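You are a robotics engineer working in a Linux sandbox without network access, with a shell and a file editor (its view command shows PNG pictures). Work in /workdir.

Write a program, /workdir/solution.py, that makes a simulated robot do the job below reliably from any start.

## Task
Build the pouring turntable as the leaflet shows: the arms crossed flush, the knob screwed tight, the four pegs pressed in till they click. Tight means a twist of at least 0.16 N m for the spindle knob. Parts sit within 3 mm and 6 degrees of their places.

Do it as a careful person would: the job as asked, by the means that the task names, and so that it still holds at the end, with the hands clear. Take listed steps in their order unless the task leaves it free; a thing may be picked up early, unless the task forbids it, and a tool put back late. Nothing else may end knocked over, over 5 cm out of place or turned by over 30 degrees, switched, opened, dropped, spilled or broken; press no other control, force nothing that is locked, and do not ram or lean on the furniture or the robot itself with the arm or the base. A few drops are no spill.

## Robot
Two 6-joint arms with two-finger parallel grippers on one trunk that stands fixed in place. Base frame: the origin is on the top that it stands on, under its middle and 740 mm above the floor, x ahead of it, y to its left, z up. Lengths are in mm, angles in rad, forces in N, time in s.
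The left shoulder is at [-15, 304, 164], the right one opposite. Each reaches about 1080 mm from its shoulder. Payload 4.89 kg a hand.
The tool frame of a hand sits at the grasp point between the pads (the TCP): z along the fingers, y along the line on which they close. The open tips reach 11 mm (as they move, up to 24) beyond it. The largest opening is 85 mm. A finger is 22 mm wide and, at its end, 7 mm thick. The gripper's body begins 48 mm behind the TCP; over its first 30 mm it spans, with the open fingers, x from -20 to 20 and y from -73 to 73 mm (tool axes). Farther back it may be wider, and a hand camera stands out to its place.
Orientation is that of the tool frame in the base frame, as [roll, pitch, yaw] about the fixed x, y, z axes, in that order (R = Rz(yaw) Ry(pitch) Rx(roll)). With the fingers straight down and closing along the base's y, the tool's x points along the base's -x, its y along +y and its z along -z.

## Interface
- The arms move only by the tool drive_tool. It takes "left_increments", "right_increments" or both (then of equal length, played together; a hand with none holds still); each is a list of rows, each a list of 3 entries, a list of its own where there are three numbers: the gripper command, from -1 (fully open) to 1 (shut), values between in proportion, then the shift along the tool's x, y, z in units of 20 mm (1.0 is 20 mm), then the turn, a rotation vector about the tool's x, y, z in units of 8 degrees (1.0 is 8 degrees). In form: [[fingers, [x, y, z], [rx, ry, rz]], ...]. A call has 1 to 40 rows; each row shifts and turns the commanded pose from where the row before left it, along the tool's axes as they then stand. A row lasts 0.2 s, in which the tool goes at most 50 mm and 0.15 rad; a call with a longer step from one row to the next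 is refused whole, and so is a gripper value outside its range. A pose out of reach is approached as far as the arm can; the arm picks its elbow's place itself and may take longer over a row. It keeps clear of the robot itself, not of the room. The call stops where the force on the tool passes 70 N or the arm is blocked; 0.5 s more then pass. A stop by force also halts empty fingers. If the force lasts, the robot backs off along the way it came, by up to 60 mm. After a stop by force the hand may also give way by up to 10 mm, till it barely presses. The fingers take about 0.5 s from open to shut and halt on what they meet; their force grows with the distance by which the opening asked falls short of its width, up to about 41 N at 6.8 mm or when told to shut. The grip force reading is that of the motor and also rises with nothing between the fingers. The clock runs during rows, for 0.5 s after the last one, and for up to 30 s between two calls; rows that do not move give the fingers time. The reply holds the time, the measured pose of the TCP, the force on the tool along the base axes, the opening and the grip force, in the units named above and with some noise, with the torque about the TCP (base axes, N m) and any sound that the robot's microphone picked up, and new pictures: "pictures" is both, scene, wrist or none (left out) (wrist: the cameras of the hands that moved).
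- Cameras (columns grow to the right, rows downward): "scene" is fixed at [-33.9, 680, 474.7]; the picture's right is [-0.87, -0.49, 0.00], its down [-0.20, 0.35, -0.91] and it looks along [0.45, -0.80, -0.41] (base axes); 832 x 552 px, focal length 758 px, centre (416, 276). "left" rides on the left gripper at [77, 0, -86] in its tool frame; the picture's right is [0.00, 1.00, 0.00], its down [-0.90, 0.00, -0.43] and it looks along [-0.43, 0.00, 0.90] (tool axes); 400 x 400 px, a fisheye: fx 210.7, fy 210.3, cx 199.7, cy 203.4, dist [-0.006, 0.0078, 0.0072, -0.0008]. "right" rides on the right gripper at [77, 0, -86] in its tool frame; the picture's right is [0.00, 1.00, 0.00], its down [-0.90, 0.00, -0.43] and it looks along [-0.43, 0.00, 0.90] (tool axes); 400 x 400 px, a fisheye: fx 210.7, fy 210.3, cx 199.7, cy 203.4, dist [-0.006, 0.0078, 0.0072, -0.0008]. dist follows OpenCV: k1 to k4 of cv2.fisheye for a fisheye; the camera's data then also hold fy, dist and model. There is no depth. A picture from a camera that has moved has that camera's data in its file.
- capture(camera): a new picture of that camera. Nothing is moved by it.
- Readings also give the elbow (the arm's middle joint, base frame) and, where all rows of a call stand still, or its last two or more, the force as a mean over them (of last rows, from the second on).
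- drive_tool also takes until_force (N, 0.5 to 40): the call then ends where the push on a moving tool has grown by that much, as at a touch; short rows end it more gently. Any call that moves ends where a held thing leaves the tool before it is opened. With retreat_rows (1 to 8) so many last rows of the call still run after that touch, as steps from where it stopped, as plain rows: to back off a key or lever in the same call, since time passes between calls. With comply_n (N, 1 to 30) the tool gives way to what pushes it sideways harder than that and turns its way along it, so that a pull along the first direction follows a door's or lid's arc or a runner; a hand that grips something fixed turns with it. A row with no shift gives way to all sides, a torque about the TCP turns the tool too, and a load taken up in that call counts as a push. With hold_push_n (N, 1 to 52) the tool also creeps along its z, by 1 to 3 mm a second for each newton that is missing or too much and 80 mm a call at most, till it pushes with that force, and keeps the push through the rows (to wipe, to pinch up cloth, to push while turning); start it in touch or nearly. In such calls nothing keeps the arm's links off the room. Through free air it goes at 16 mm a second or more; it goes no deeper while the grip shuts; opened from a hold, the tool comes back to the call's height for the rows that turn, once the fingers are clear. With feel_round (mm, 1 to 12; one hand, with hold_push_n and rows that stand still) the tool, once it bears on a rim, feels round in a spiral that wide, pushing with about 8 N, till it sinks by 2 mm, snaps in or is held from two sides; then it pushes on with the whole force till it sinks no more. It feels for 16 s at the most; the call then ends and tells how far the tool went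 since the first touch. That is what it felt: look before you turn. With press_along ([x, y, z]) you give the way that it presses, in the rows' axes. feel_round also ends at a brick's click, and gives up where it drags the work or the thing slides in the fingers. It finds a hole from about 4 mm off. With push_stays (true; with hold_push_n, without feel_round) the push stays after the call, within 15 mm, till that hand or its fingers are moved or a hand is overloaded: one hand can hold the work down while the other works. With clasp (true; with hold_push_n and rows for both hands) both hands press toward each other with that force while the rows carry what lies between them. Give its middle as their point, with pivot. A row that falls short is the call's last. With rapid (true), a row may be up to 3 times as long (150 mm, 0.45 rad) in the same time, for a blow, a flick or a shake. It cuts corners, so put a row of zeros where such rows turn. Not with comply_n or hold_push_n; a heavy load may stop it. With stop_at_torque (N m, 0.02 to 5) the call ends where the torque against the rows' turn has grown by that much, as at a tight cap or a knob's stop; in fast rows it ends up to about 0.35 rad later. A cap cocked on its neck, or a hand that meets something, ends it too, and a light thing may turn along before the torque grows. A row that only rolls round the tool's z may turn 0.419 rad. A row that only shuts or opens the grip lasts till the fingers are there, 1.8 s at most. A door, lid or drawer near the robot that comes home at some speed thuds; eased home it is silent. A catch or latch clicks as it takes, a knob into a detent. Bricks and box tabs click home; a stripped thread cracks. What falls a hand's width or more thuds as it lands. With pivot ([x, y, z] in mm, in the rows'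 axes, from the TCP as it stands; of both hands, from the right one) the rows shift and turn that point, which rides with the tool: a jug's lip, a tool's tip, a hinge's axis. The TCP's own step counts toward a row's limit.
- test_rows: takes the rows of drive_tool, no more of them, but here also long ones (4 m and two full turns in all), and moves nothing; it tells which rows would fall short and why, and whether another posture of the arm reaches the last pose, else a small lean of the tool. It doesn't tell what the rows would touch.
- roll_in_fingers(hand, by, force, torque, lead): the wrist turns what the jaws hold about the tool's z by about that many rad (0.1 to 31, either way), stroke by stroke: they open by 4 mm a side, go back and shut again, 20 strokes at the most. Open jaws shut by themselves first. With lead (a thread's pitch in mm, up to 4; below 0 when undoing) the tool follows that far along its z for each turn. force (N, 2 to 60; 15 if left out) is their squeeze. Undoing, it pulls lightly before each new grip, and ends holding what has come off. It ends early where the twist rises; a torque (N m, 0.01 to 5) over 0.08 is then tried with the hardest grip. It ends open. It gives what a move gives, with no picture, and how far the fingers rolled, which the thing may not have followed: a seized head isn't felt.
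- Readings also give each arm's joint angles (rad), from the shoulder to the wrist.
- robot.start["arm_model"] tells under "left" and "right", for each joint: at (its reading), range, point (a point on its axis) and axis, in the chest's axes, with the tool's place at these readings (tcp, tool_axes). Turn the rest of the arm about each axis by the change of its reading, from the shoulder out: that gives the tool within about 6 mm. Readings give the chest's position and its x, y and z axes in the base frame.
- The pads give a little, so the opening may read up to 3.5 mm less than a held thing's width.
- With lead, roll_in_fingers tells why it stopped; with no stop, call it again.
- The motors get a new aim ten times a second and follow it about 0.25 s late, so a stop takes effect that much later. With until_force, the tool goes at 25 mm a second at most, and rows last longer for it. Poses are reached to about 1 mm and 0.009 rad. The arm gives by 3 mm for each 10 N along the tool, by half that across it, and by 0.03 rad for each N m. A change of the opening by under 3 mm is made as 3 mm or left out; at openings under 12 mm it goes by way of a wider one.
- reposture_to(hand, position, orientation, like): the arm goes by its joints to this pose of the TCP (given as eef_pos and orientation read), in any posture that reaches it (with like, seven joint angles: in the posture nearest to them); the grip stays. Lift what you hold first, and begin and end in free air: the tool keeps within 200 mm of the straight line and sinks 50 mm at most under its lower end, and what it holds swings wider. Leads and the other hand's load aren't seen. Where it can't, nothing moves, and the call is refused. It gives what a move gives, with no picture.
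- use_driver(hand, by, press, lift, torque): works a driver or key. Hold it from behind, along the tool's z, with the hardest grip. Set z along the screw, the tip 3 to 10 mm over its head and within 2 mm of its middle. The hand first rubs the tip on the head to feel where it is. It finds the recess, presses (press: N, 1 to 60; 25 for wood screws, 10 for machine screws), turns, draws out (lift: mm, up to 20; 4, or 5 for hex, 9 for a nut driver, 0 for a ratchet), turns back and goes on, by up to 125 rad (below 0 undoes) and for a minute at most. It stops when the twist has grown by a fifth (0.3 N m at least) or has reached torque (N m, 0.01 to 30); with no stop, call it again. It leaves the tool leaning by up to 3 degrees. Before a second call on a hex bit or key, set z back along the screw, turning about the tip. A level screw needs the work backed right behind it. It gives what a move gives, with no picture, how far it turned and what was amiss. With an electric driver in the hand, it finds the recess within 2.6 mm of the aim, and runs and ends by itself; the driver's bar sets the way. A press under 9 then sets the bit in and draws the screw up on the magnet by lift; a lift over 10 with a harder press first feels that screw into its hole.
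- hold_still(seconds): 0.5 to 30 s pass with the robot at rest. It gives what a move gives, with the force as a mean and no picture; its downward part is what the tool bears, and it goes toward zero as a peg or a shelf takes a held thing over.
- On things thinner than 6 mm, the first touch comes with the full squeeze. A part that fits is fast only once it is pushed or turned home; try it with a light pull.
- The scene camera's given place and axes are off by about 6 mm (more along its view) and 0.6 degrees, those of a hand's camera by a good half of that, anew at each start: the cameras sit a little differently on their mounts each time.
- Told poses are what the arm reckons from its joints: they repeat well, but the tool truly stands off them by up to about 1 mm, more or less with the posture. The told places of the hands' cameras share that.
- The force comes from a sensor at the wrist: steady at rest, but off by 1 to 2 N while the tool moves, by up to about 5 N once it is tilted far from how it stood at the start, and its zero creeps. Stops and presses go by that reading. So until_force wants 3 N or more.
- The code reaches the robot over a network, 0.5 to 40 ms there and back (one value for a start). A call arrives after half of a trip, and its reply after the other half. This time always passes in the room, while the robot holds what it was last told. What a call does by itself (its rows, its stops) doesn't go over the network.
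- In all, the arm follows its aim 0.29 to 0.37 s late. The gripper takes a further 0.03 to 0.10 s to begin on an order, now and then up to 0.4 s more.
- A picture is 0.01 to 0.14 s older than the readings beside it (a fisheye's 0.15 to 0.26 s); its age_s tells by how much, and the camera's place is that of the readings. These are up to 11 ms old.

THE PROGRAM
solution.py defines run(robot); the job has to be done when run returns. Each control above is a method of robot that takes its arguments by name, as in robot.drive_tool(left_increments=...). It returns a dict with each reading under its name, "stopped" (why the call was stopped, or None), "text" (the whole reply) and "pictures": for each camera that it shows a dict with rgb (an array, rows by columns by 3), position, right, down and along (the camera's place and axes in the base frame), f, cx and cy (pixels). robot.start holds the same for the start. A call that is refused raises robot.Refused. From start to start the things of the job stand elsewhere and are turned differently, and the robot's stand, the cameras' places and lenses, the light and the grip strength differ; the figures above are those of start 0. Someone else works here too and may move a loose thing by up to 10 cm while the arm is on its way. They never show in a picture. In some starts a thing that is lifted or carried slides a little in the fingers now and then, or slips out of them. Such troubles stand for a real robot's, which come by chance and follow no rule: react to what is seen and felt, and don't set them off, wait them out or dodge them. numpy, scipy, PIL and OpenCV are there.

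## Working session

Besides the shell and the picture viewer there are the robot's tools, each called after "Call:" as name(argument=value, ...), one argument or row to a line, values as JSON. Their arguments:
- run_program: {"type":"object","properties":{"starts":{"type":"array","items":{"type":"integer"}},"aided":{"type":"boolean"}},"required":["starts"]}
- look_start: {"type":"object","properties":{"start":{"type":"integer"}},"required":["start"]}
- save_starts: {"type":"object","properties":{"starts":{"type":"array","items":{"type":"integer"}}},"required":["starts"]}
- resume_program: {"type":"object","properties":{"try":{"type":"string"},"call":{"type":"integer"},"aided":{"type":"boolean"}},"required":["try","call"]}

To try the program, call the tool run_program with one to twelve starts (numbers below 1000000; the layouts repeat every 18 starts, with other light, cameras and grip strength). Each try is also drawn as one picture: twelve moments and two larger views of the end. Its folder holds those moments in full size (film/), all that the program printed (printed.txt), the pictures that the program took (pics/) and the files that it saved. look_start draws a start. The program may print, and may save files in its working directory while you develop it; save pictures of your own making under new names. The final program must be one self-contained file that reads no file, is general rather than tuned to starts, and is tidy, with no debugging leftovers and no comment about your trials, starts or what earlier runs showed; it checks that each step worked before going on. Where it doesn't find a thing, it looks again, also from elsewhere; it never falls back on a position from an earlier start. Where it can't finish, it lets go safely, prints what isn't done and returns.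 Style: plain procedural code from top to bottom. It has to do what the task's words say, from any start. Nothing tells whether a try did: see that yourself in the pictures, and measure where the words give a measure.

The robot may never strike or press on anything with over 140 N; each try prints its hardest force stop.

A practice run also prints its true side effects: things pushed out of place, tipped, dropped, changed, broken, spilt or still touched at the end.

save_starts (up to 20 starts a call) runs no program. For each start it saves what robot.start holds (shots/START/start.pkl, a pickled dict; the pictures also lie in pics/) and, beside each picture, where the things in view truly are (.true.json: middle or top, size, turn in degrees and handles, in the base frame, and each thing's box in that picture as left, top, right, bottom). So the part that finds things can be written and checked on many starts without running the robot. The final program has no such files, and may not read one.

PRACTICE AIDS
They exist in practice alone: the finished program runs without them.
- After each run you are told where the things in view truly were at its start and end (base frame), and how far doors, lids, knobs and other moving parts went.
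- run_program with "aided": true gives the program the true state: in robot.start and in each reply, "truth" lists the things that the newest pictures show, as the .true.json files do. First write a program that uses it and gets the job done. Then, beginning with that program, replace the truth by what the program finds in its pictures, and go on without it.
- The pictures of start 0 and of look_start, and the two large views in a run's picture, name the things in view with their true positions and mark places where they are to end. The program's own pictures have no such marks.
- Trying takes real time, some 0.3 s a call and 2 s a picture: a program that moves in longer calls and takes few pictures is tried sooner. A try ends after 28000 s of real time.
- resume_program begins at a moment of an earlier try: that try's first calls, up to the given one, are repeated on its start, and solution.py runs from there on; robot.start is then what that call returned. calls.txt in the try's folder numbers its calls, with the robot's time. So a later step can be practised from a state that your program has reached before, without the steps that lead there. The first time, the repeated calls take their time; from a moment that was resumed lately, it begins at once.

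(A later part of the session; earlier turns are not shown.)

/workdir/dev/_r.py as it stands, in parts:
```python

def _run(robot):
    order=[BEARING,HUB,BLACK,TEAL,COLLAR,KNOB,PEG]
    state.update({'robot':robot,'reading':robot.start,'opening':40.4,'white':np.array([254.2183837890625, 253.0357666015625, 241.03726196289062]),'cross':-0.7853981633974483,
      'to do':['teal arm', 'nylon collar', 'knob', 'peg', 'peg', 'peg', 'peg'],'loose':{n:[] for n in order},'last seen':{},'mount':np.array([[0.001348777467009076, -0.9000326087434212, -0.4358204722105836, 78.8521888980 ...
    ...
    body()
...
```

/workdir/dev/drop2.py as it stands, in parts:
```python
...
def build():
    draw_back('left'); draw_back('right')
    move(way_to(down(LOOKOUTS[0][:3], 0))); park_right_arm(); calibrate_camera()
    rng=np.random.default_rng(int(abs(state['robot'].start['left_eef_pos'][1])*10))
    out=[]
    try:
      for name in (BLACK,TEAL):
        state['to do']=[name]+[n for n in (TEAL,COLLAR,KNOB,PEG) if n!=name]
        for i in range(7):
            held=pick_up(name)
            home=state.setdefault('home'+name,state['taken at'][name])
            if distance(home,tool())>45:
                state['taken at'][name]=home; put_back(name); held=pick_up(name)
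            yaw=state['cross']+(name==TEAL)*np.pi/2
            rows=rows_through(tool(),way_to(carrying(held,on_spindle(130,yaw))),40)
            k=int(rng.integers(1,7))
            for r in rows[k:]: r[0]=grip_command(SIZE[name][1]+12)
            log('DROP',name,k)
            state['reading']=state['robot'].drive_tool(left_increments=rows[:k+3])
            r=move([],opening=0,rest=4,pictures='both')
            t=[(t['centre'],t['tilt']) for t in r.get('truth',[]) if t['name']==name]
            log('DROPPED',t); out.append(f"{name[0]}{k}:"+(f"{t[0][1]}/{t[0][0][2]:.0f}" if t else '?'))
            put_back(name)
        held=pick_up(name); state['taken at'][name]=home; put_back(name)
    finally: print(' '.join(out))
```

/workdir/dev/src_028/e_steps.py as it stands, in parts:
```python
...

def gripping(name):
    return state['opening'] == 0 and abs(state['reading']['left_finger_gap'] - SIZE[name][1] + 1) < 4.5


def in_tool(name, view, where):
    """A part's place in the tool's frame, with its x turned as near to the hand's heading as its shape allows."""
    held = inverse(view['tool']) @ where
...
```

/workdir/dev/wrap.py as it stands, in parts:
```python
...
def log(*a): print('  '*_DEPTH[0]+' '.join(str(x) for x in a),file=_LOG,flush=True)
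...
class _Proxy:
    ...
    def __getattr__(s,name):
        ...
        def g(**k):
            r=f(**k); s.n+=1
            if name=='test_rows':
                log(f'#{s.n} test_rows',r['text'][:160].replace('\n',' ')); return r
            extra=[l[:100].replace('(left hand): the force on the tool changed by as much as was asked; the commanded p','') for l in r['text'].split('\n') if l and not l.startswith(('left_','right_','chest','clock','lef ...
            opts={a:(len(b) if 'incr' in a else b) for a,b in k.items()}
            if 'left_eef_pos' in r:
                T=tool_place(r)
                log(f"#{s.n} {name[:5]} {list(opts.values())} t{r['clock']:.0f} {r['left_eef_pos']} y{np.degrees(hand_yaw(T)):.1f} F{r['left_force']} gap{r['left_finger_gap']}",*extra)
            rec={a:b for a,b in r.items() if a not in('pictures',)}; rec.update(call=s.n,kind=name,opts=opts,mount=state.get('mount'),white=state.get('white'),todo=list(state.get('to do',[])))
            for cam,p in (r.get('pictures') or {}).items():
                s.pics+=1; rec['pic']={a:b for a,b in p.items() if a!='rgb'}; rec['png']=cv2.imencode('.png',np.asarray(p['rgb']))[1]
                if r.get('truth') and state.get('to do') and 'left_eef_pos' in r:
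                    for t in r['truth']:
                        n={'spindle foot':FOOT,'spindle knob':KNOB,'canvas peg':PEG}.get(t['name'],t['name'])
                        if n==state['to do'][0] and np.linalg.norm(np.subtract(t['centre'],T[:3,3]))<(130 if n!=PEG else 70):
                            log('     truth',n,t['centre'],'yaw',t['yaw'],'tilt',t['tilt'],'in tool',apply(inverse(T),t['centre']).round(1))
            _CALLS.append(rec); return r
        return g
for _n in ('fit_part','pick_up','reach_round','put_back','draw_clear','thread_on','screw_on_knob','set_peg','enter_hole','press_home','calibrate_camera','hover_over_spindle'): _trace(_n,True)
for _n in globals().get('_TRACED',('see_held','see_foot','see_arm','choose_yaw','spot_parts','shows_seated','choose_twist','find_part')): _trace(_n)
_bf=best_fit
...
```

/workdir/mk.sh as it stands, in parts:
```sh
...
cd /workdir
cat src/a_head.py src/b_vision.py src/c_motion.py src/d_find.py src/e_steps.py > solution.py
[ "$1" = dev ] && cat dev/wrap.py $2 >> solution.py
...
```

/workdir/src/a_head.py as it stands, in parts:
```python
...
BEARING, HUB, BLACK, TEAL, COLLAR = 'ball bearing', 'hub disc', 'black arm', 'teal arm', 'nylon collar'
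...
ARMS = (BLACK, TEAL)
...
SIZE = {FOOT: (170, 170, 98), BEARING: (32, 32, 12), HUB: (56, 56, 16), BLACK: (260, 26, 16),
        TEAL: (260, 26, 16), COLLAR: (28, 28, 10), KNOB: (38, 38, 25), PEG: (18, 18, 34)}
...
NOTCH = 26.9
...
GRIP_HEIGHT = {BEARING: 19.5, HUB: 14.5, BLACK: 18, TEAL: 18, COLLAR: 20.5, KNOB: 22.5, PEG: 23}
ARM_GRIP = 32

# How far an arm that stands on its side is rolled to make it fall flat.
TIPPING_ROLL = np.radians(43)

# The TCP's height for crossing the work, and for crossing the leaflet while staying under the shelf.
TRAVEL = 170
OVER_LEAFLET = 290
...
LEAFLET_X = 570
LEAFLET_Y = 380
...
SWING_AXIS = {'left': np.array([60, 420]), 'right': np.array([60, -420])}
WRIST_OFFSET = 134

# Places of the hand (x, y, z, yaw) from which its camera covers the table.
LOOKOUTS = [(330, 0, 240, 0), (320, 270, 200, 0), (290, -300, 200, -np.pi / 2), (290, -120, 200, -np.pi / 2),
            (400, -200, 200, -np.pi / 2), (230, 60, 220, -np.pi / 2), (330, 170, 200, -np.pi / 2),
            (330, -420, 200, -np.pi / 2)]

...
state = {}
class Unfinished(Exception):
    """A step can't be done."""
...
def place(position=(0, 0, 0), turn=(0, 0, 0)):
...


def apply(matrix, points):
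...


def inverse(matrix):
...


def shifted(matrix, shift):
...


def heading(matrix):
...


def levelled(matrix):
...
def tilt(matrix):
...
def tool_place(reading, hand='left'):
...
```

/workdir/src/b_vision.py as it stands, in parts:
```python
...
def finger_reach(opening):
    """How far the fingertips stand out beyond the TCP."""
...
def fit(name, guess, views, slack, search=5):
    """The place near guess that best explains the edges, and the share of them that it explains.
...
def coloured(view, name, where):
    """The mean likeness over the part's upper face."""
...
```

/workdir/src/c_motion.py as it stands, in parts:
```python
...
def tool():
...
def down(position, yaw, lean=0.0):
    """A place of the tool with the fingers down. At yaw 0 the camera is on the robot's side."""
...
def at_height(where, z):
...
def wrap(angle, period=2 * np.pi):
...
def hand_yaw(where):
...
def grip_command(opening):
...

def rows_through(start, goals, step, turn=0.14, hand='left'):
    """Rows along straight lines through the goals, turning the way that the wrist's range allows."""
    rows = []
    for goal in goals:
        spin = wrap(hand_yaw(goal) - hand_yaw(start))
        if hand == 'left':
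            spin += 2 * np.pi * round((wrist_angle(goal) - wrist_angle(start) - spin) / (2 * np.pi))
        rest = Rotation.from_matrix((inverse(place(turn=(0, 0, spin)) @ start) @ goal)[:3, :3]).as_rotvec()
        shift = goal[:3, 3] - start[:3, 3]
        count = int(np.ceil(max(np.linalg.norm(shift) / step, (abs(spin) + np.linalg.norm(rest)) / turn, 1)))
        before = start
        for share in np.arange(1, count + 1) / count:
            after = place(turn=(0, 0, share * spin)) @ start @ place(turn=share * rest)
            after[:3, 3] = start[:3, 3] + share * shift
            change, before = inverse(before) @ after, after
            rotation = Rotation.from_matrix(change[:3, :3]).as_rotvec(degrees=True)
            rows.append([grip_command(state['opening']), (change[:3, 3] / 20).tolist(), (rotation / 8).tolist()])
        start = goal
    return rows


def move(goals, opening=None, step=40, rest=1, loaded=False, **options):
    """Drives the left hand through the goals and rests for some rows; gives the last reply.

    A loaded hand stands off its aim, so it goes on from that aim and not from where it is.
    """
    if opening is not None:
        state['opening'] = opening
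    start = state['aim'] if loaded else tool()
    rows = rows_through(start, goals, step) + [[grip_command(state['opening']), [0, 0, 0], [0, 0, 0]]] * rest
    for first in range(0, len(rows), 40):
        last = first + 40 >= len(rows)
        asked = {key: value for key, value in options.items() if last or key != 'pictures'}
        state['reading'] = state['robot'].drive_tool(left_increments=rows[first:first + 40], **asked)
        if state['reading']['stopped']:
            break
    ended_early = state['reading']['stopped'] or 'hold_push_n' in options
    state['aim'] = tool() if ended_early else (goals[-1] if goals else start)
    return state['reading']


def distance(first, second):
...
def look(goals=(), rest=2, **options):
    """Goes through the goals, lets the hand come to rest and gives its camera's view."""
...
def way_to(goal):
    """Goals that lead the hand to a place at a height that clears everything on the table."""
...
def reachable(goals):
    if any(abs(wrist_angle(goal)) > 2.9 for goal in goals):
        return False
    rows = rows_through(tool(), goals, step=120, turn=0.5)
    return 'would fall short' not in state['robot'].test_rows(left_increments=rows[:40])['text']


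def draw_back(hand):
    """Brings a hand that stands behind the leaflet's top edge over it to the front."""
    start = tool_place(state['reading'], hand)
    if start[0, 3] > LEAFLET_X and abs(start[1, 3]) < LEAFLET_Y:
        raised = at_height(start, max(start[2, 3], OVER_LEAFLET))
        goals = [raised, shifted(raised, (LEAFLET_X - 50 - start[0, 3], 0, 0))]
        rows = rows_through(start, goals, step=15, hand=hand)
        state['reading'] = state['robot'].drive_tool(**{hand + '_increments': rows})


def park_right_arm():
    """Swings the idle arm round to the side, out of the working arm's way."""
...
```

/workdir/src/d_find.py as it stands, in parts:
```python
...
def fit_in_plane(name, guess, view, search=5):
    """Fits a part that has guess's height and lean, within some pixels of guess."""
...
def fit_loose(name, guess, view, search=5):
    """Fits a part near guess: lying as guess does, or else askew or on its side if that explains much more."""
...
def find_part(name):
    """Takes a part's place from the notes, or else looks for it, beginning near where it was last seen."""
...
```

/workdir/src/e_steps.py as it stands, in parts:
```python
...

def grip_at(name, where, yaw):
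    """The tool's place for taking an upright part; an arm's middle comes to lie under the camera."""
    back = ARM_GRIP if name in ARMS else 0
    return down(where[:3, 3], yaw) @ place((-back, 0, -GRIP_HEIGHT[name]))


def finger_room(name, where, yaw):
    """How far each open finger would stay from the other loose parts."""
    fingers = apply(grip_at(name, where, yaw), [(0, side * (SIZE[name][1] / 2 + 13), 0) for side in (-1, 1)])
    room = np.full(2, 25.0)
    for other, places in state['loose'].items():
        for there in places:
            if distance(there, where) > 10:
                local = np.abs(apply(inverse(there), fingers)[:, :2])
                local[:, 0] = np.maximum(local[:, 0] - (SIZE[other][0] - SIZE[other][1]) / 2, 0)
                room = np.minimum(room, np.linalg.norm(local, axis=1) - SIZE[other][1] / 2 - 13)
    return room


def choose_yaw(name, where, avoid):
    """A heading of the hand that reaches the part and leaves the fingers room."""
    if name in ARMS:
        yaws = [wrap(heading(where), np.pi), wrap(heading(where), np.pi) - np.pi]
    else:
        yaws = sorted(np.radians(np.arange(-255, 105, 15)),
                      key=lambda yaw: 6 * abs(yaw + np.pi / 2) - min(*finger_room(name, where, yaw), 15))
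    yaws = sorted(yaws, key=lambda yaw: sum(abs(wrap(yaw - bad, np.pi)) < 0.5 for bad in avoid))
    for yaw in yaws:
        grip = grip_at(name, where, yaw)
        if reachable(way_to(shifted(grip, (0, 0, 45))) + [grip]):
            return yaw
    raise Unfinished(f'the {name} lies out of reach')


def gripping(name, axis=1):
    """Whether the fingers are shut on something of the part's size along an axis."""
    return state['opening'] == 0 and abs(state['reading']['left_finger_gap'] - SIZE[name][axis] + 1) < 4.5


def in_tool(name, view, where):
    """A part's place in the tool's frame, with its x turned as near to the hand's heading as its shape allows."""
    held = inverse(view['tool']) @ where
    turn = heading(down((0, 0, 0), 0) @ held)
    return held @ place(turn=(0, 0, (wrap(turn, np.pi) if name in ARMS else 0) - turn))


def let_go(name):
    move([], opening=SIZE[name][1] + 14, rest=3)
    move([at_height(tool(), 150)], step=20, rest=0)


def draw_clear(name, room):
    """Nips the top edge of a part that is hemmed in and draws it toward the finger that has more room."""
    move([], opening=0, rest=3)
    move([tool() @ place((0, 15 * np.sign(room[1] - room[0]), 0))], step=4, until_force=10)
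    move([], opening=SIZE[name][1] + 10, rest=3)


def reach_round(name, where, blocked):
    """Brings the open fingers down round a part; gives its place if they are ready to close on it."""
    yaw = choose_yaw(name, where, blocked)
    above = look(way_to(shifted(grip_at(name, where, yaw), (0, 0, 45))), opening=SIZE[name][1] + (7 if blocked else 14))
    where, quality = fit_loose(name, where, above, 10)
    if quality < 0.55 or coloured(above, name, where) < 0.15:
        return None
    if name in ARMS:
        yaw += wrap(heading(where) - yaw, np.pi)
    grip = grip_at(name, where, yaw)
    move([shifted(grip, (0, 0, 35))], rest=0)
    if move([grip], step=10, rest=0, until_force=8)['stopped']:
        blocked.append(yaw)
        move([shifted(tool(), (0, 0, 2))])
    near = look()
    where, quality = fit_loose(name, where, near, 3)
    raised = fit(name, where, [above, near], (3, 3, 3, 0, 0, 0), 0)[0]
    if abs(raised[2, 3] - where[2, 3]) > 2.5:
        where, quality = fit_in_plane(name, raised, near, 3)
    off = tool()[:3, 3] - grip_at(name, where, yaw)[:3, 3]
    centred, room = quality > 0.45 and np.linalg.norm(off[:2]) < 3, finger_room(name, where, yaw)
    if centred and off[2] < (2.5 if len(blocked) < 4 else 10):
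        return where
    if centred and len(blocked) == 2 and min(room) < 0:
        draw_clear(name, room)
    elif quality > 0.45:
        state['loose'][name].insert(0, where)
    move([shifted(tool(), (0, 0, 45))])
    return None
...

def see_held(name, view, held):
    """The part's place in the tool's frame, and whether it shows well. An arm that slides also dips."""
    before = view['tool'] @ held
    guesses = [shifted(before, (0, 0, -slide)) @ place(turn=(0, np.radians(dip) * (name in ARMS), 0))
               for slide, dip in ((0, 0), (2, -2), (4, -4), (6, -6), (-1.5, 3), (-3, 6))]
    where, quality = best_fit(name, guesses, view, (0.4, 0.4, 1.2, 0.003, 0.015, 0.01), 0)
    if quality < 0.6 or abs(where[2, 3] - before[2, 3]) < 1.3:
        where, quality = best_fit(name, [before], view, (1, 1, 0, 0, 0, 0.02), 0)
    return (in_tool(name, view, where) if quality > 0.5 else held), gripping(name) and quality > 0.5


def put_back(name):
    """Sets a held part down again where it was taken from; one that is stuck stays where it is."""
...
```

```bash
cd /workdir && cp -r src dev/src_031 && python3 - <<'EOF'
def sub(path,a,b):
    s=open(path).read(); assert s.count(a)==1,(path,a,s.count(a)); open(path,'w').write(s.replace(a,b))
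def between(path,a,b,new):
    s=open(path).read(); i=s.index(a); j=s.index(b,i) if b else len(s); open(path,'w').write(s[:i]+new+s[j:])
A,B,C,D,E=['src/'+f for f in ('a_head.py','b_vision.py','c_motion.py','d_find.py','e_steps.py')]
sub(A,'''# How far an arm that stands on its side is rolled to make it fall flat.
TIPPING_ROLL = np.radians(43)
''','''# How much higher an arm is taken where a rim is in the fingers' way.
SHALLOW_GRIP = 9

# Where the left hand holds out an arm for the right hand to turn over, and how steeply.
HANDOVER = (280, 200, 150)
HANDOVER_SLOPE = np.radians(40)
''')
sub(A,'''WRIST_OFFSET = 134
''','''WRIST_OFFSET = 134

# The right arm's first joint when it is out of the way, and when it is about to help.
PARKED = -2.7
HELPING = 0.5
''')
between(C,'def draw_back',None,'''def move_right(goals, opening=85, step=48, rest=0):
    """Drives the right hand through the goals; tells whether it got there."""
    rows = rows_through(tool_place(state['reading'], 'right'), goals, opening, step, hand='right')
    rows += [[grip_command(opening), [0, 0, 0], [0, 0, 0]]] * rest
    for first in range(0, len(rows), 40):
        state['reading'] = state['robot'].drive_tool(right_increments=rows[first:first + 40])
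        if state['reading']['stopped']:
            return False
    return True


def way_out(hand):
    """Goals that bring a hand which stands behind the leaflet's top edge over it to the front."""
    start = tool_place(state['reading'], hand)
    if start[0, 3] < LEAFLET_X or abs(start[1, 3]) > LEAFLET_Y:
        return []
    raised = at_height(start, max(start[2, 3], OVER_LEAFLET))
    return [raised, shifted(raised, (LEAFLET_X - 50 - start[0, 3], 0, 0))]


def swing_right_arm(last):
    """Swings the right arm round, fingers down, till its first joint stands at an angle."""
    start = tool_place(state['reading'], 'right')
    first = state['reading']['right_joint angles'][0]
    goals = [down((*start[:2, 3], 235), hand_yaw(start))]
    for angle in np.linspace(first, last, 11)[1:]:
        xy = SWING_AXIS['right'] + apply(place(turn=(0, 0, angle)), (430, WRIST_OFFSET, 0))[:2]
        goals.append(down((*xy, 235), hand_yaw(start) + angle - first))
    move_right(goals)
''')
sub(C,"def rows_through(start, goals, step, turn=0.14, hand='left'):","def rows_through(start, goals, opening, step, turn=0.14, hand='left'):")
sub(C,"rows.append([grip_command(state['opening']), (change","rows.append([grip_command(opening), (change")
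sub(C,"""    rows = rows_through(start, goals, step) + [[grip_command(state['opening']), [0, 0, 0], [0, 0, 0]]] * rest
""","""    rows = rows_through(start, goals, state['opening'], step)
    rows += [[grip_command(state['opening']), [0, 0, 0], [0, 0, 0]]] * rest
""")
sub(C,"rows_through(tool(), goals, step=120, turn=0.5)","rows_through(tool(), goals, state['opening'], step=120, turn=0.5)")
sub(E,'''    draw_back('left')
    draw_back('right')
    move(way_to(down(LOOKOUTS[0][:3], 0)))
    park_right_arm()
''','''    move(way_out('left'), step=15)
    move(way_to(down(LOOKOUTS[0][:3], 0)))
    move_right(way_out('right'), step=15)
    swing_right_arm(PARKED)
''')
between(E,'def grip_at','def finger_room','''def grip_at(name, where, yaw):
    """The tool's place for taking a part. An arm is taken square to its upper face, its middle under the camera."""
    if name not in ARMS:
        return down(where[:3, 3], yaw) @ place((0, 0, -GRIP_HEIGHT[name]))
    up = max((sign * where[:3, axis] for sign in (-1, 1) for axis in (1, 2)), key=lambda normal: normal[2])
    lean = np.cross((0, 0, 1), up) / np.sinc(np.arccos(min(up[2], 1)) / np.pi)
    return place(where[:3, 3], lean) @ down((0, 0, 0), yaw) @ place((-ARM_GRIP, 0, -GRIP_HEIGHT[name]))


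''')
sub(E,"""    yaws = sorted(yaws, key=lambda yaw: sum(abs(wrap(yaw - bad, np.pi)) < 0.5 for bad in avoid))
""","""    period = 2 * np.pi if name in ARMS else np.pi
    yaws = sorted(yaws, key=lambda yaw: sum(abs(wrap(yaw - bad, period)) < 0.5 for bad in avoid))
""")
between(E,'def gripping','def in_tool','''def gripping(name):
    narrowest = SIZE[name][2 if name in ARMS else 1]
    return state['opening'] == 0 and narrowest - 5.5 < state['reading']['left_finger_gap'] < SIZE[name][1] + 3.5


''')
between(E,'def let_go','def see_held','''def let_go(name):
    move([], opening=SIZE[name][1] + 14, rest=3)
    move([tool() @ place((0, 0, -20)), down((*tool()[:2, 3], 150), hand_yaw(tool()))], step=20, rest=0)


def draw_clear(where, yaw):
    """Spreads the fingers in the black arm's notch and draws it away from what lies close beside it."""
    room = finger_room(BLACK, where, yaw)
    away = grip_at(BLACK, where, yaw)[:3, 1] * 15 * np.sign(room[1] - room[0])
    notch = down(where[:3, 3], wrap(yaw, np.pi) - np.pi / 2) @ place((0, 0, -finger_reach(0) - 2.5))
    move(way_to(shifted(notch, (0, 0, 20))), opening=0)
    if not move([notch], step=5, rest=0, until_force=6)['stopped']:
        move([], opening=NOTCH - 9, rest=3)
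        move([shifted(tool(), away)], step=4, until_force=10)
        move([], opening=0, rest=3)
    move([shifted(tool(), (0, 0, 45))])


def reach_round(name, where, blocked):
    """Brings the open fingers down round a part; gives its place if they are ready to close on it.

    blocked lists the hand's headings at which something was in the way.
    """
    yaw = choose_yaw(name, where, blocked)
    upright = grip_at(name, levelled(where), yaw)
    state['taken at'].setdefault(name, upright)
    above = look(way_to(shifted(upright, (0, 0, 45))), opening=SIZE[name][1] + (7 if blocked else 14))
    where, quality = fit_loose(name, where, above, 10)
    if quality < 0.55 or coloured(above, name, where) < 0.15:
        return None
    if name in ARMS:
        yaw += wrap(heading(where) - yaw, np.pi)
    grip = grip_at(name, where, yaw)
    move([grip @ place((0, 0, -35))], rest=0)
    short = SHALLOW_GRIP if name in ARMS and len(blocked) > 1 else 0
    if move([grip @ place((0, 0, -short))], step=10, rest=0, until_force=8)['stopped']:
        blocked.append(yaw)
        move([tool() @ place((0, 0, -2))])
    near = look()
    where, quality = fit_loose(name, where, near, 3)
    raised = fit(name, where, [above, near], (3, 3, 3, 0, 0, 0), 0)[0]
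    if abs(raised[2, 3] - where[2, 3]) > 2.5:
        where, quality = fit_in_plane(name, raised, near, 3)
    off = apply(inverse(tool()), grip_at(name, where, yaw)[:3, 3])
    centred = quality > 0.45 and np.linalg.norm(off[:2]) < 3
    if centred and off[2] < 2.5 + SHALLOW_GRIP * (len(blocked) > 1):
        return where
    move([tool() @ place((0, 0, -45))])
    if centred and name == BLACK and len(blocked) > 1 and min(finger_room(name, where, yaw)) < 0:
        draw_clear(where, yaw)
        blocked.clear()
    elif quality > 0.45:
        state['loose'][name].insert(0, where)
    return None


def righting_turn(name, view, held):
    """How far a gripped arm has to be turned about its length to lie right way up."""
    upright = view['tool'] @ down(held[:3, 3], 0)
    on_side = view['gap'] < np.mean(SIZE[name][1:])
    handicaps = {-np.pi / 2: 0, np.pi / 2: 0} if on_side else {0: 0, np.pi: 0.08}
    return max(handicaps, key=lambda turn: fit_in_plane(name, upright @ place(turn=(-turn, 0, 0)), view, 2)[1]
               - handicaps[turn])


def turn_over(name, held, turn):
    """Has the right hand take a held arm by its end and turn it about its length; then sets it down."""
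    move(way_to(down((*HANDOVER[:2], TRAVEL), np.pi / 2)) + [down(HANDOVER, np.pi / 2, HANDOVER_SLOPE)], step=25)
    end = tool() @ place(held[:3, 3] + (SIZE[name][0] / 2 - 11, 0, 0), (0, -np.pi / 2, 0))
    swing_right_arm(HELPING)
    move_right([end @ place((0, 0, -100)), end @ place((0, 0, -45))], opening=50, step=25)
    if gripping(name) and move_right([end], opening=50, step=8, rest=1) and move_right([], opening=0, rest=5):
        if state['reading']['right_finger_gap'] > SIZE[name][2] - 5:
            move([], opening=56, rest=3)
            move_right([end @ place(turn=(0, 0, part)) for part in np.linspace(0, turn, 28)], opening=0, rest=2)
            move([], opening=0, rest=5)
    move_right([], opening=50, rest=4)
    move_right([tool_place(state['reading'], 'right') @ place((0, 0, -100))], opening=50, step=20)
    put_back(name)
    swing_right_arm(PARKED)


def pick_up(name):
    """Takes a part and lifts it a little; gives its place in the tool's frame.

    A part that lies askew, wrong way up or hemmed in is first laid properly where it came from.
    """
    blocked = []
    for _ in range(12):
        where = reach_round(name, find_part(name), blocked)
        if where is None:
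            continue
        view = look(opening=0, rest=4)
        if not gripping(name) or view['gap'] > SIZE[name][1] + 1.2:
            blocked.append(hand_yaw(tool()))
            let_go(name)
            continue
        held = in_tool(name, view, fit_in_plane(name, where, view, 4)[0])
        turn = righting_turn(name, view, held) if name in ARMS else 0
        deep = held[2, 3] < GRIP_HEIGHT[name] + 4 or distance(tool(), state['taken at'][name]) < 15
        ready = deep and tilt(where) < 0.04 and not turn
        if ready:
            state['taken at'][name] = tool()
        move([shifted(tool(), (0, 0, 20))], step=8, rest=0)
        if ready and gripping(name):
            return held
        if turn and gripping(name):
            turn_over(name, held, turn)
        else:
            put_back(name)
        blocked.clear()
    raise Unfinished(f"the {name} can't be picked up")


''')
EOF
sed -i "s/'draw_clear','thread_on'/'draw_clear','turn_over','thread_on'/; s/'choose_twist','find_part')/'choose_twist','find_part','righting_turn')/" dev/wrap.py
python3 - <<'EOF'
p='/workdir/dev/wrap.py'; s=open(p).read()
s=s.replace('''gap{r['left_finger_gap']}",*extra)''','''gap{r['left_finger_gap']}",*extra)
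                if 'right_increments' in k: log(f"     R {r['right_eef_pos']} F{r['right_force']} gap{r['right_finger_gap']} q{r['right_joint angles']} elbow{r['right_elbow']}")''')
open(p,'w').write(s)
EOF
sed -i "s/    draw_back('left'); draw_back('right')/    move(way_out('left'))/; s/park_right_arm()/swing_right_arm(PARKED)/; s/on_spindle(130,yaw))),40)/on_spindle(130,yaw))),0,40)/" dev/drop2.py; sed -i "s/on_spindle(130,yaw))),40)/on_spindle(130,yaw))),0,40)/" dev/drop.py
./mk.sh dev dev/_r.py
```

```text
1202 solution.py
```

Call:
resume_program(
  try="028_start75",
  call=145,
  aided=true,
)

```text
start 75: the program ran to its end; ended at 379 s after 45 calls; force stops 0; side effects: none; picture: runs/033_start75/film.png
truly, at the start (base frame, mm): spindle foot middle [334.0, 1.0, 49.0], turned 102.0 degrees; ball bearing middle [219.0, -234.0, 10.0], turned 98.0 degrees; hub disc middle [238.0, -332.0, 12.0], turned 98.0 degrees; nylon collar middle [293.0, -223.0, 9.0], turned 98.0 degrees; black arm middle [314.0, 307.0, 12.0], turned -179.0 degrees; teal arm middle [315.0, 237.0, 12.0], turned -179.0 degrees; spindle knob middle [317.0, -320.0, 17.0], turned 98.0 degrees; canvas peg middle [364.0, -192.0, 24.0], turned 98.0 degrees; canvas peg middle [371.0, -241.0, 24.0], turned 98.0 degrees; canvas peg middle [379.0, -291.0, 24.0], turned 98.0 degrees; canvas peg middle [386.0, -340.0, 24.0], turned 98.0 degrees; turntable leaflet middle [580.0, 52.0, 133.0], turned -90.0 degrees; turntable parts tray middle [301.0, -277.0, 9.0], turned -82.0 degrees; turntable arms tray middle [315.0, 272.0, 6.0], turned -89.0 degrees
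truly, at the end (base frame, mm): spindle foot middle [334.0, 1.0, 49.0], turned 102.0 degrees; ball bearing middle [334.0, 1.0, 40.0], turned 91.0 degrees; hub disc middle [334.0, 1.0, 54.0], turned 113.0 degrees; nylon collar middle [293.0, -223.0, 9.0], turned 98.0 degrees; black arm middle [333.0, 1.0, 70.0], turned 134.0 degrees; teal arm middle [333.0, 1.0, 70.0], turned -137.0 degrees; spindle knob middle [317.0, -320.0, 17.0], turned 98.0 degrees; canvas peg middle [364.0, -192.0, 24.0], turned 98.0 degrees; canvas peg middle [371.0, -242.0, 24.0], turned 98.0 degrees; canvas peg middle [379.0, -291.0, 24.0], turned 98.0 degrees; canvas peg middle [386.0, -340.0, 24.0], turned 98.0 degrees; turntable leaflet middle [582.0, 52.0, 133.0], turned -90.0 degrees; turntable arms tray middle [315.0, 272.0, 6.0], turned -89.0 degrees; turntable parts tray middle [301.0, -277.0, 9.0], turned -82.0 degrees
True
left ['teal arm', 'nylon collar', 'knob', 'peg', 'peg', 'peg', 'peg'] clock 379.4 calls 45 pics 13
```

```bash
cd /workdir && ls runs | tail -5 && wc -l src/*.py && cat runs/033_start75/log.txt | tail -80
```

```text
032_start45
032_start48
032_start49
032_start51
033_start75
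  130 src/a_head.py
  290 src/b_vision.py
  134 src/c_motion.py
  133 src/d_find.py
  434 src/e_steps.py
 1121 total
        >> put_back [teal arm]
          #19 drive [5, 15] t322 [279.5, 201.2, 171.1] y89.5 F[1.3, -1.5, -1.4] gap26.0
          #20 drive [21] t327 [346.7, 237.6, 60.2] y1.3 F[0.4, -0.3, -0.5] gap26.0
          #21 drive [7, 4] t329 [347.0, 237.6, 30.2] y0.9 F[-0.8, 0.1, 1.7] gap26.0
          #22 drive [3] t330 [347.1, 237.7, 30.3] y0.9 F[0.4, -0.1, 0.3] gap40.4
          #23 drive [6] t332 [346.7, 237.7, 149.6] y0.9 F[0.4, -0.8, -0.6] gap40.4
        << put_back  -> None
        #24 drive [40] t341 [346.7, 237.7, 149.4] y0.9 F[0.2, -0.8, -0.5] gap40.4
             R [-234.7, -755.3, 239.5] F[0.0, 0.2, 0.4] gap85.2 q[-2.599, -0.124, 0.0, 1.963, 1.841, 1.567, -2.765] elbow[108.0, -398.9, 586.2]
        #25 drive [1] t342 [346.8, 237.7, 149.4] y0.9 F[0.5, -0.8, -0.3] gap40.4
             R [-270.9, -726.6, 239.6] F[0.6, 0.2, 0.6] gap85.2 q[-2.698, -0.112, 0.0, 1.953, 1.841, 1.567, -2.761] elbow[106.0, -406.1, 585.8]
      << turn_over  -> None
        #26 drive [5, 'wrist'] t344 [320.5, 270.0, 199.5] y0.0 F[0.5, -0.4, 0.1] gap85.2
             fit upright teal arm [<316.5,237.3,12.0 h0.6 t0.0>, 0.82] col 0.98
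        == spot_parts [view, teal arm, 4] -> [<316.5,237.3,12.0 h0.6 t0.0>]
        == spot_parts [view, nylon collar, 4] -> []
        == spot_parts [view, knob, 4] -> []
        == spot_parts [view, peg, 7] -> []
      == find_part [teal arm] -> <316.5,237.3,12.0 h0.6 t0.0>
      >> reach_round [teal arm, <316.5,237.3,12.0 h0.6 t0.0>, []]
          #27 test_rows every row is in reach
        == choose_yaw [teal arm, <316.5,237.3,12.0 h0.6 t0.0>, []] -> 0.01
        #28 drive [7, 'wrist'] t348 [348.2, 238.4, 75.3] y0.5 F[0.4, 0.0, 0.7] gap40.0
             truth teal arm [317.0, 237.0, 12.0] yaw -179.0 tilt 0 in tool [31.2 -1.4 63.3]
           fit upright teal arm [<316.1,237.5,12.0 h0.7 t0.0>, 0.94] col 0.97
           fit loose teal arm [<316.1,237.5,12.0 h0.7 t0.0>, 0.94] col 0.97
        #29 drive [1] t349 [348.0, 237.5, 64.8] y1.0 F[0.8, 0.3, 0.5] gap40.0
        #30 drive [4, 8] t351 [348.6, 237.5, 30.4] y0.7 F[0.6, -0.1, 0.9] gap40.0
        #31 drive [2, 'wrist'] t352 [348.6, 237.6, 30.4] y0.7 F[0.6, -0.4, 0.8] gap40.0
             truth teal arm [317.0, 237.0, 12.0] yaw -179.0 tilt 0 in tool [31.6 -0.2 18.3]
           fit upright teal arm [<316.3,237.4,12.0 h0.9 t0.0>, 0.81] col 0.94
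           fit loose teal arm [<316.3,237.4,12.0 h0.9 t0.0>, 0.81] col 0.94
      << reach_round  -> <316.3,237.4,12.0 h0.9 t0.0>
      #32 drive [4, 'wrist'] t354 [348.6, 237.6, 30.5] y0.7 F[0.7, 0.0, 1.0] gap26.0
           truth teal arm [317.0, 237.0, 12.0] yaw -179.0 tilt 0 in tool [31.6 -0.2 18.4]
         fit upright teal arm [<316.4,237.0,12.0 h0.9 t0.0>, 0.78] col 0.94
           fit upright teal arm [<316.4,237.0,12.0 h0.8 t0.1>, 0.82] col 0.94
           fit upright teal arm [<316.7,237.0,12.0 h0.9 t179.9>, 0.63] col 0.94
      == righting_turn [teal arm, view, <32.2,-0.1,18.4 h179.8 t179.9>] -> 0
      #33 drive [3] t356 [348.1, 237.6, 50.0] y0.7 F[0.2, 0.0, -1.4] gap26.0
    << pick_up  -> <32.2,-0.1,18.4 h179.8 t179.9>
    >> hover_over_spindle [teal arm, <32.2,-0.1,18.4 h179.8 t179.9>, 0.79]
      #34 drive [12, 'wrist'] t359 [356.8, 24.0, 149.5] y44.7 F[0.9, -0.3, -0.3] gap26.0
           truth teal arm [334.0, 2.0, 129.0] yaw -135.0 tilt 2 in tool [31.7  0.3 20.4]
           fit see_held teal arm [<333.9,1.3,128.7 h44.7 t2.4>, 0.90] col 0.95
      == see_held [teal arm, view, <32.2,-0.1,18.4 h179.8 t179.9>] -> [<32.3,-0.1,20.7 h180.0 t177.7>, True]
      == see_foot [view] -> True
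           fit see_arm black arm [<333.5,0.4,69.7 h-44.6 t0.1>, 0.73] col 0.67
      == see_arm [black arm, view, -0.79] -> <333.5,0.4,69.7 h-44.6 t0.1>
      #35 drive [3, 'wrist'] t360 [357.1, 24.7, 131.2] y45.6 F[0.4, -0.1, 0.1] gap26.0
           truth teal arm [334.0, 1.0, 112.0] yaw -134.0 tilt 0 in tool [32.3 -0.  20.5]
           fit see_held teal arm [<334.0,1.0,111.7 h45.6 t0.1>, 0.93] col 0.95
           fit see_held teal arm [<334.0,1.0,111.8 h45.6 t0.1>, 0.94] col 0.95
      == see_held [teal arm, view, <32.3,-0.1,20.7 h180.0 t177.7>] -> [<32.3,-0.0,20.7 h180.0 t177.7>, True]
      #36 drive [2] t361 [357.0, 24.5, 127.7] y45.6 F[0.7, -0.6, -0.1] gap26.0
    << hover_over_spindle  -> <32.3,-0.0,20.7 h180.0 t177.7>
    #37 drive [17, 4] t365 [357.4, 24.5, 96.8] y45.5 F[0.7, 0.3, 0.9] gap26.0 stopped in row 15 (left hand): the force on the tool changed by as much as was asked; the commanded 
    #38 drive [2, 'wrist'] t366 [357.4, 24.5, 96.8] y45.7 F[0.9, 0.4, 0.9] gap26.0
         truth teal arm [334.0, 1.0, 78.0] yaw -134.0 tilt 1 in tool [32.3  0.4 20.2]
         fit see_held teal arm [<334.5,0.9,77.3 h45.7 t0.2>, 0.85] col 0.90
         fit see_held teal arm [<334.4,0.9,77.4 h45.7 t0.2>, 0.86] col 0.90
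    == see_held [teal arm, view, <32.3,-0.0,20.7 h180.0 t177.7>] -> [<32.1,-0.0,20.7 h180.0 t177.7>, True]
    #39 drive [5, 7] t367 [357.5, 24.4, 96.5] y45.5 F[0.6, -0.6, 0.1] gap26.0 stopped in row 3 
    #40 drive [2, 'wrist'] t368 [357.5, 24.4, 96.6] y45.5 F[0.3, -0.4, -0.7] gap26.0
         truth teal arm [335.0, 1.0, 78.0] yaw -135.0 tilt 1 in tool [31.7 -0.3 19.9]
         fit see_held teal arm [<334.4,0.7,76.5 h45.5 t0.2>, 0.81] col 0.90
         fit see_held teal arm [<334.2,0.5,77.2 h45.5 t0.1>, 0.81] col 0.90
    == see_held [teal arm, view, <32.1,-0.0,20.7 h180.0 t177.7>] -> [<32.6,-0.0,20.8 h-180.0 t177.7>, True]
    #41 drive [3, 6, 3] t374 [356.9, 23.6, 89.2] y43.5 F[0.9, -0.1, 1.1] gap26.0 the left tool went since the first touch: [-0.5, -0.8, -7.2] stopped in row 3 (left hand): it sank and bears again, or is held from two sides; the commanded pose
    #42 drive [2, 4] t375 [357.0, 23.6, 89.1] y43.5 F[0.4, -0.2, 1.3] gap26.0 stopped in row 2 
    #43 drive [2, 'wrist'] t376 [357.0, 23.6, 89.2] y43.5 F[0.3, -0.1, 1.0] gap26.0
         truth teal arm [333.0, 1.0, 70.0] yaw -137.0 tilt 1 in tool [32.2  0.2 20.5]
         fit see_held teal arm [<332.8,0.4,69.8 h43.5 t0.1>, 0.85] col 0.95
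         fit see_held teal arm [<332.7,0.4,69.8 h43.5 t0.1>, 0.85] col 0.95
    == see_held [teal arm, view, <32.6,-0.0,20.8 h-180.0 t177.7>] -> [<32.8,-0.0,20.8 h-180.0 t177.7>, True]
    #44 drive [3] t378 [356.9, 23.6, 89.1] y43.5 F[0.6, -0.3, 0.5] gap40.4
    #45 drive [5] t379 [357.3, 23.8, 149.6] y43.5 F[-0.1, -0.2, -0.6] gap40.4
  << thread_on  -> True
<< fit_part  -> True
mount [ 78.85  -2.87 -89.22]
```

```bash
cd /workdir && cat src/a_head.py src/c_motion.py
```

```text
"""Builds the pouring turntable with the left arm, guided by that hand's camera.

A place is a 4 x 4 matrix in the base frame, in mm. A part's own frame lies at the middle of its
bounding box, with z up as the part sits in the finished turntable and x along an arm.
"""
import itertools

import cv2
import numpy as np
from scipy.optimize import least_squares
from scipy.spatial.transform import Rotation

BEARING, HUB, BLACK, TEAL, COLLAR = 'ball bearing', 'hub disc', 'black arm', 'teal arm', 'nylon collar'
FOOT, KNOB, PEG = 'foot', 'knob', 'peg'
ARMS = (BLACK, TEAL)

# The kit. Sizes are along x, y, z; a seat is the height of a part's middle in the turntable.
SIZE = {FOOT: (170, 170, 98), BEARING: (32, 32, 12), HUB: (56, 56, 16), BLACK: (260, 26, 16),
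        TEAL: (260, 26, 16), COLLAR: (28, 28, 10), KNOB: (38, 38, 25), PEG: (18, 18, 34)}
SEAT = {BEARING: 40, HUB: 54, BLACK: 70, TEAL: 70, COLLAR: 83, KNOB: 101, PEG: 84}
SPINDLE_TOP = 98
ARM_TOP = 78
PEG_CIRCLE = 112
NOTCH = 26.9
TRAY_FLOOR = 4
THREAD_PITCH = 1.25
LEAST_TURNS = 4
KNOB_TORQUE = 0.22

# Round bodies as (radius, z) of their rims, and the circles that show on a part as (x, radius, z).
RIMS = {FOOT: [(84.85, -49), (84.85, -37.6), (83.8, -36.6)], BEARING: [(16, -6), (16, 6)],
        HUB: [(28, -8), (28, 8)], COLLAR: [(14, -5), (14, 5)], KNOB: [(18.8, 0), (18.8, 10.5)],
        PEG: [(8.85, -5.8), (8.85, 14), (7.9, 16), (5.7, 17)]}
CIRCLES = {BEARING: [(0, 16, 6), (0, 13.35, 6), (0, 8.95, 6), (0, 6.15, 6)], HUB: [(0, 6.15, 8)],
           COLLAR: [(0, 14, 5), (0, 6.2, 5)],
           BLACK: [(-PEG_CIRCLE, 4.15, 8), (0, 6.15, 8), (PEG_CIRCLE, 4.15, 8)]}

# The teal arm has the black one's shape, with the notch below.
TURNED_OVER = np.array([1, -1, -1])

# Gripping: the TCP's height over a part's middle, and how far from its middle an arm is taken.
GRIP_HEIGHT = {BEARING: 19.5, HUB: 14.5, BLACK: 18, TEAL: 18, COLLAR: 20.5, KNOB: 22.5, PEG: 23}
ARM_GRIP = 32

# How much higher an arm is taken where a rim is in the fingers' way.
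SHALLOW_GRIP = 9

# Where the left hand holds out an arm for the right hand to turn over, and how steeply.
HANDOVER = (280, 200, 150)
HANDOVER_SLOPE = np.radians(40)

# The TCP's height for crossing the work, and for crossing the leaflet while staying under the shelf.
TRAVEL = 170
OVER_LEAFLET = 290

# A hand beyond this x and within this y may stand behind the leaflet's top edge.
LEAFLET_X = 570
LEAFLET_Y = 380

# How a peg leans outward, in degrees: as it enters its hole, and as it is pressed, since the arm then dips.
PEG_LEAN = -14
PRESS_LEAN = 2.5

# The axes that the robot's arms swing about, and how far their wrists stand out sideways.
SWING_AXIS = {'left': np.array([60, 420]), 'right': np.array([60, -420])}
WRIST_OFFSET = 134

# The right arm's first joint when it is out of the way, and when it is about to help.
PARKED = -2.7
HELPING = 0.5

# Places of the hand (x, y, z, yaw) from which its camera covers the table.
LOOKOUTS = [(330, 0, 240, 0), (320, 270, 200, 0), (290, -300, 200, -np.pi / 2), (290, -120, 200, -np.pi / 2),
            (400, -200, 200, -np.pi / 2), (230, 60, 220, -np.pi / 2), (330, 170, 200, -np.pi / 2),
            (330, -420, 200, -np.pi / 2)]

# Where the hand ends, clear of the work.
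REST = (330, 330, 220)

state = {}


class Unfinished(Exception):
    """A step can't be done."""


# ---------------------------------------------------------------- geometry

def place(position=(0, 0, 0), turn=(0, 0, 0)):
    matrix = np.eye(4)
    matrix[:3, :3] = Rotation.from_rotvec(np.array(turn, float)).as_matrix()
    matrix[:3, 3] = position
    return matrix


def apply(matrix, points):
    return np.asarray(points, float) @ matrix[:3, :3].T + matrix[:3, 3]


def inverse(matrix):
    return np.linalg.inv(matrix)


def shifted(matrix, shift):
    return place(shift) @ matrix


def heading(matrix):
    return np.arctan2(matrix[1, 0], matrix[0, 0])


def levelled(matrix):
    return place(matrix[:3, 3], (0, 0, heading(matrix)))


def tilt(matrix):
    return np.arccos(np.clip(matrix[2, 2], -1, 1))


def circle(x, radius, z, count):
    angle = np.arange(count) * 2 * np.pi / count
    return np.stack([x + radius * np.cos(angle), radius * np.sin(angle), np.full(count, float(z))], 1)


def tool_place(reading, hand='left'):
    matrix = place(reading[hand + '_eef_pos'])
    matrix[:3, :3] = Rotation.from_euler('xyz', reading[hand + '_orientation']).as_matrix()
    return matrix



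# ---------------------------------------------------------------- moving

def tool():
    return tool_place(state['reading'])


def down(position, yaw, lean=0.0):
    """A place of the tool with the fingers down. At yaw 0 the camera is on the robot's side."""
    return place(position, (0, 0, yaw)) @ np.diag([-1.0, 1, -1, 1]) @ place(turn=(0, lean, 0))


def at_height(where, z):
    return shifted(where, (0, 0, z - where[2, 3]))


def wrap(angle, period=2 * np.pi):
    return (angle + period / 2) % period - period / 2


def hand_yaw(where):
    return np.arctan2(-where[0, 1], where[1, 1])


def wrist_angle(where):
    """The left arm's last joint with the hand at a place."""
    x, y = where[:2, 3] - SWING_AXIS['left']
    return wrap(hand_yaw(where) - np.arctan2(y, x) - np.arcsin(WRIST_OFFSET / np.hypot(x, y)))


def grip_command(opening):
    return float(np.clip(1 - 2 * opening / 85, -1, 1))


def rows_through(start, goals, opening, step, turn=0.14, hand='left'):
    """Rows along straight lines through the goals, turning the way that the wrist's range allows."""
    rows = []
    for goal in goals:
        spin = wrap(hand_yaw(goal) - hand_yaw(start))
        if hand == 'left':
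            spin += 2 * np.pi * round((wrist_angle(goal) - wrist_angle(start) - spin) / (2 * np.pi))
        rest = Rotation.from_matrix((inverse(place(turn=(0, 0, spin)) @ start) @ goal)[:3, :3]).as_rotvec()
        shift = goal[:3, 3] - start[:3, 3]
        count = int(np.ceil(max(np.linalg.norm(shift) / step, (abs(spin) + np.linalg.norm(rest)) / turn, 1)))
        before = start
        for share in np.arange(1, count + 1) / count:
            after = place(turn=(0, 0, share * spin)) @ start @ place(turn=share * rest)
            after[:3, 3] = start[:3, 3] + share * shift
            change, before = inverse(before) @ after, after
            rotation = Rotation.from_matrix(change[:3, :3]).as_rotvec(degrees=True)
            rows.append([grip_command(opening), (change[:3, 3] / 20).tolist(), (rotation / 8).tolist()])
        start = goal
    return rows


def move(goals, opening=None, step=40, rest=1, loaded=False, **options):
    """Drives the left hand through the goals and rests for some rows; gives the last reply.

    A loaded hand stands off its aim, so it goes on from that aim and not from where it is.
    """
    if opening is not None:
        state['opening'] = opening
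    start = state['aim'] if loaded else tool()
    rows = rows_through(start, goals, state['opening'], step)
    rows += [[grip_command(state['opening']), [0, 0, 0], [0, 0, 0]]] * rest
    for first in range(0, len(rows), 40):
        last = first + 40 >= len(rows)
        asked = {key: value for key, value in options.items() if last or key != 'pictures'}
        state['reading'] = state['robot'].drive_tool(left_increments=rows[first:first + 40], **asked)
        if state['reading']['stopped']:
            break
    ended_early = state['reading']['stopped'] or 'hold_push_n' in options
    state['aim'] = tool() if ended_early else (goals[-1] if goals else start)
    return state['reading']


def distance(first, second):
    return np.linalg.norm(first[:3, 3] - second[:3, 3])


def look(goals=(), rest=2, **options):
    """Goes through the goals, lets the hand come to rest and gives its camera's view."""
    reading = move(list(goals), rest=rest, pictures='wrist', **options)
    if 'left' not in (reading['pictures'] or {}):
        reading = {**reading, 'pictures': state['robot'].capture(camera='left')['pictures']}
    return make_view(reading)


def way_to(goal):
    """Goals that lead the hand to a place at a height that clears everything on the table."""
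    here = tool()
    if np.linalg.norm(here[:2, 3] - goal[:2, 3]) < 8 and abs(wrap(hand_yaw(here) - hand_yaw(goal))) < 0.2:
        return [goal]
    height = max(TRAVEL, min(here[2, 3], goal[2, 3]))
    return ([at_height(here, height)] * int(here[2, 3] < height - 5)
            + [at_height(goal, height)] * int(goal[2, 3] < height - 5) + [goal])


def reachable(goals):
    if any(abs(wrist_angle(goal)) > 2.9 for goal in goals):
        return False
    rows = rows_through(tool(), goals, state['opening'], step=120, turn=0.5)
    return 'would fall short' not in state['robot'].test_rows(left_increments=rows[:40])['text']


def move_right(goals, opening=85, step=48, rest=0):
    """Drives the right hand through the goals; tells whether it got there."""
    rows = rows_through(tool_place(state['reading'], 'right'), goals, opening, step, hand='right')
    rows += [[grip_command(opening), [0, 0, 0], [0, 0, 0]]] * rest
    for first in range(0, len(rows), 40):
        state['reading'] = state['robot'].drive_tool(right_increments=rows[first:first + 40])
        if state['reading']['stopped']:
            return False
    return True


def way_out(hand):
    """Goals that bring a hand which stands behind the leaflet's top edge over it to the front."""
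    start = tool_place(state['reading'], hand)
    if start[0, 3] < LEAFLET_X or abs(start[1, 3]) > LEAFLET_Y:
        return []
    raised = at_height(start, max(start[2, 3], OVER_LEAFLET))
    return [raised, shifted(raised, (LEAFLET_X - 50 - start[0, 3], 0, 0))]


def swing_right_arm(last):
    """Swings the right arm round, fingers down, till its first joint stands at an angle."""
    start = tool_place(state['reading'], 'right')
    first = state['reading']['right_joint angles'][0]
    goals = [down((*start[:2, 3], 235), hand_yaw(start))]
    for angle in np.linspace(first, last, 11)[1:]:
        xy = SWING_AXIS['right'] + apply(place(turn=(0, 0, angle)), (430, WRIST_OFFSET, 0))[:2]
        goals.append(down((*xy, 235), hand_yaw(start) + angle - first))
    move_right(goals)
```

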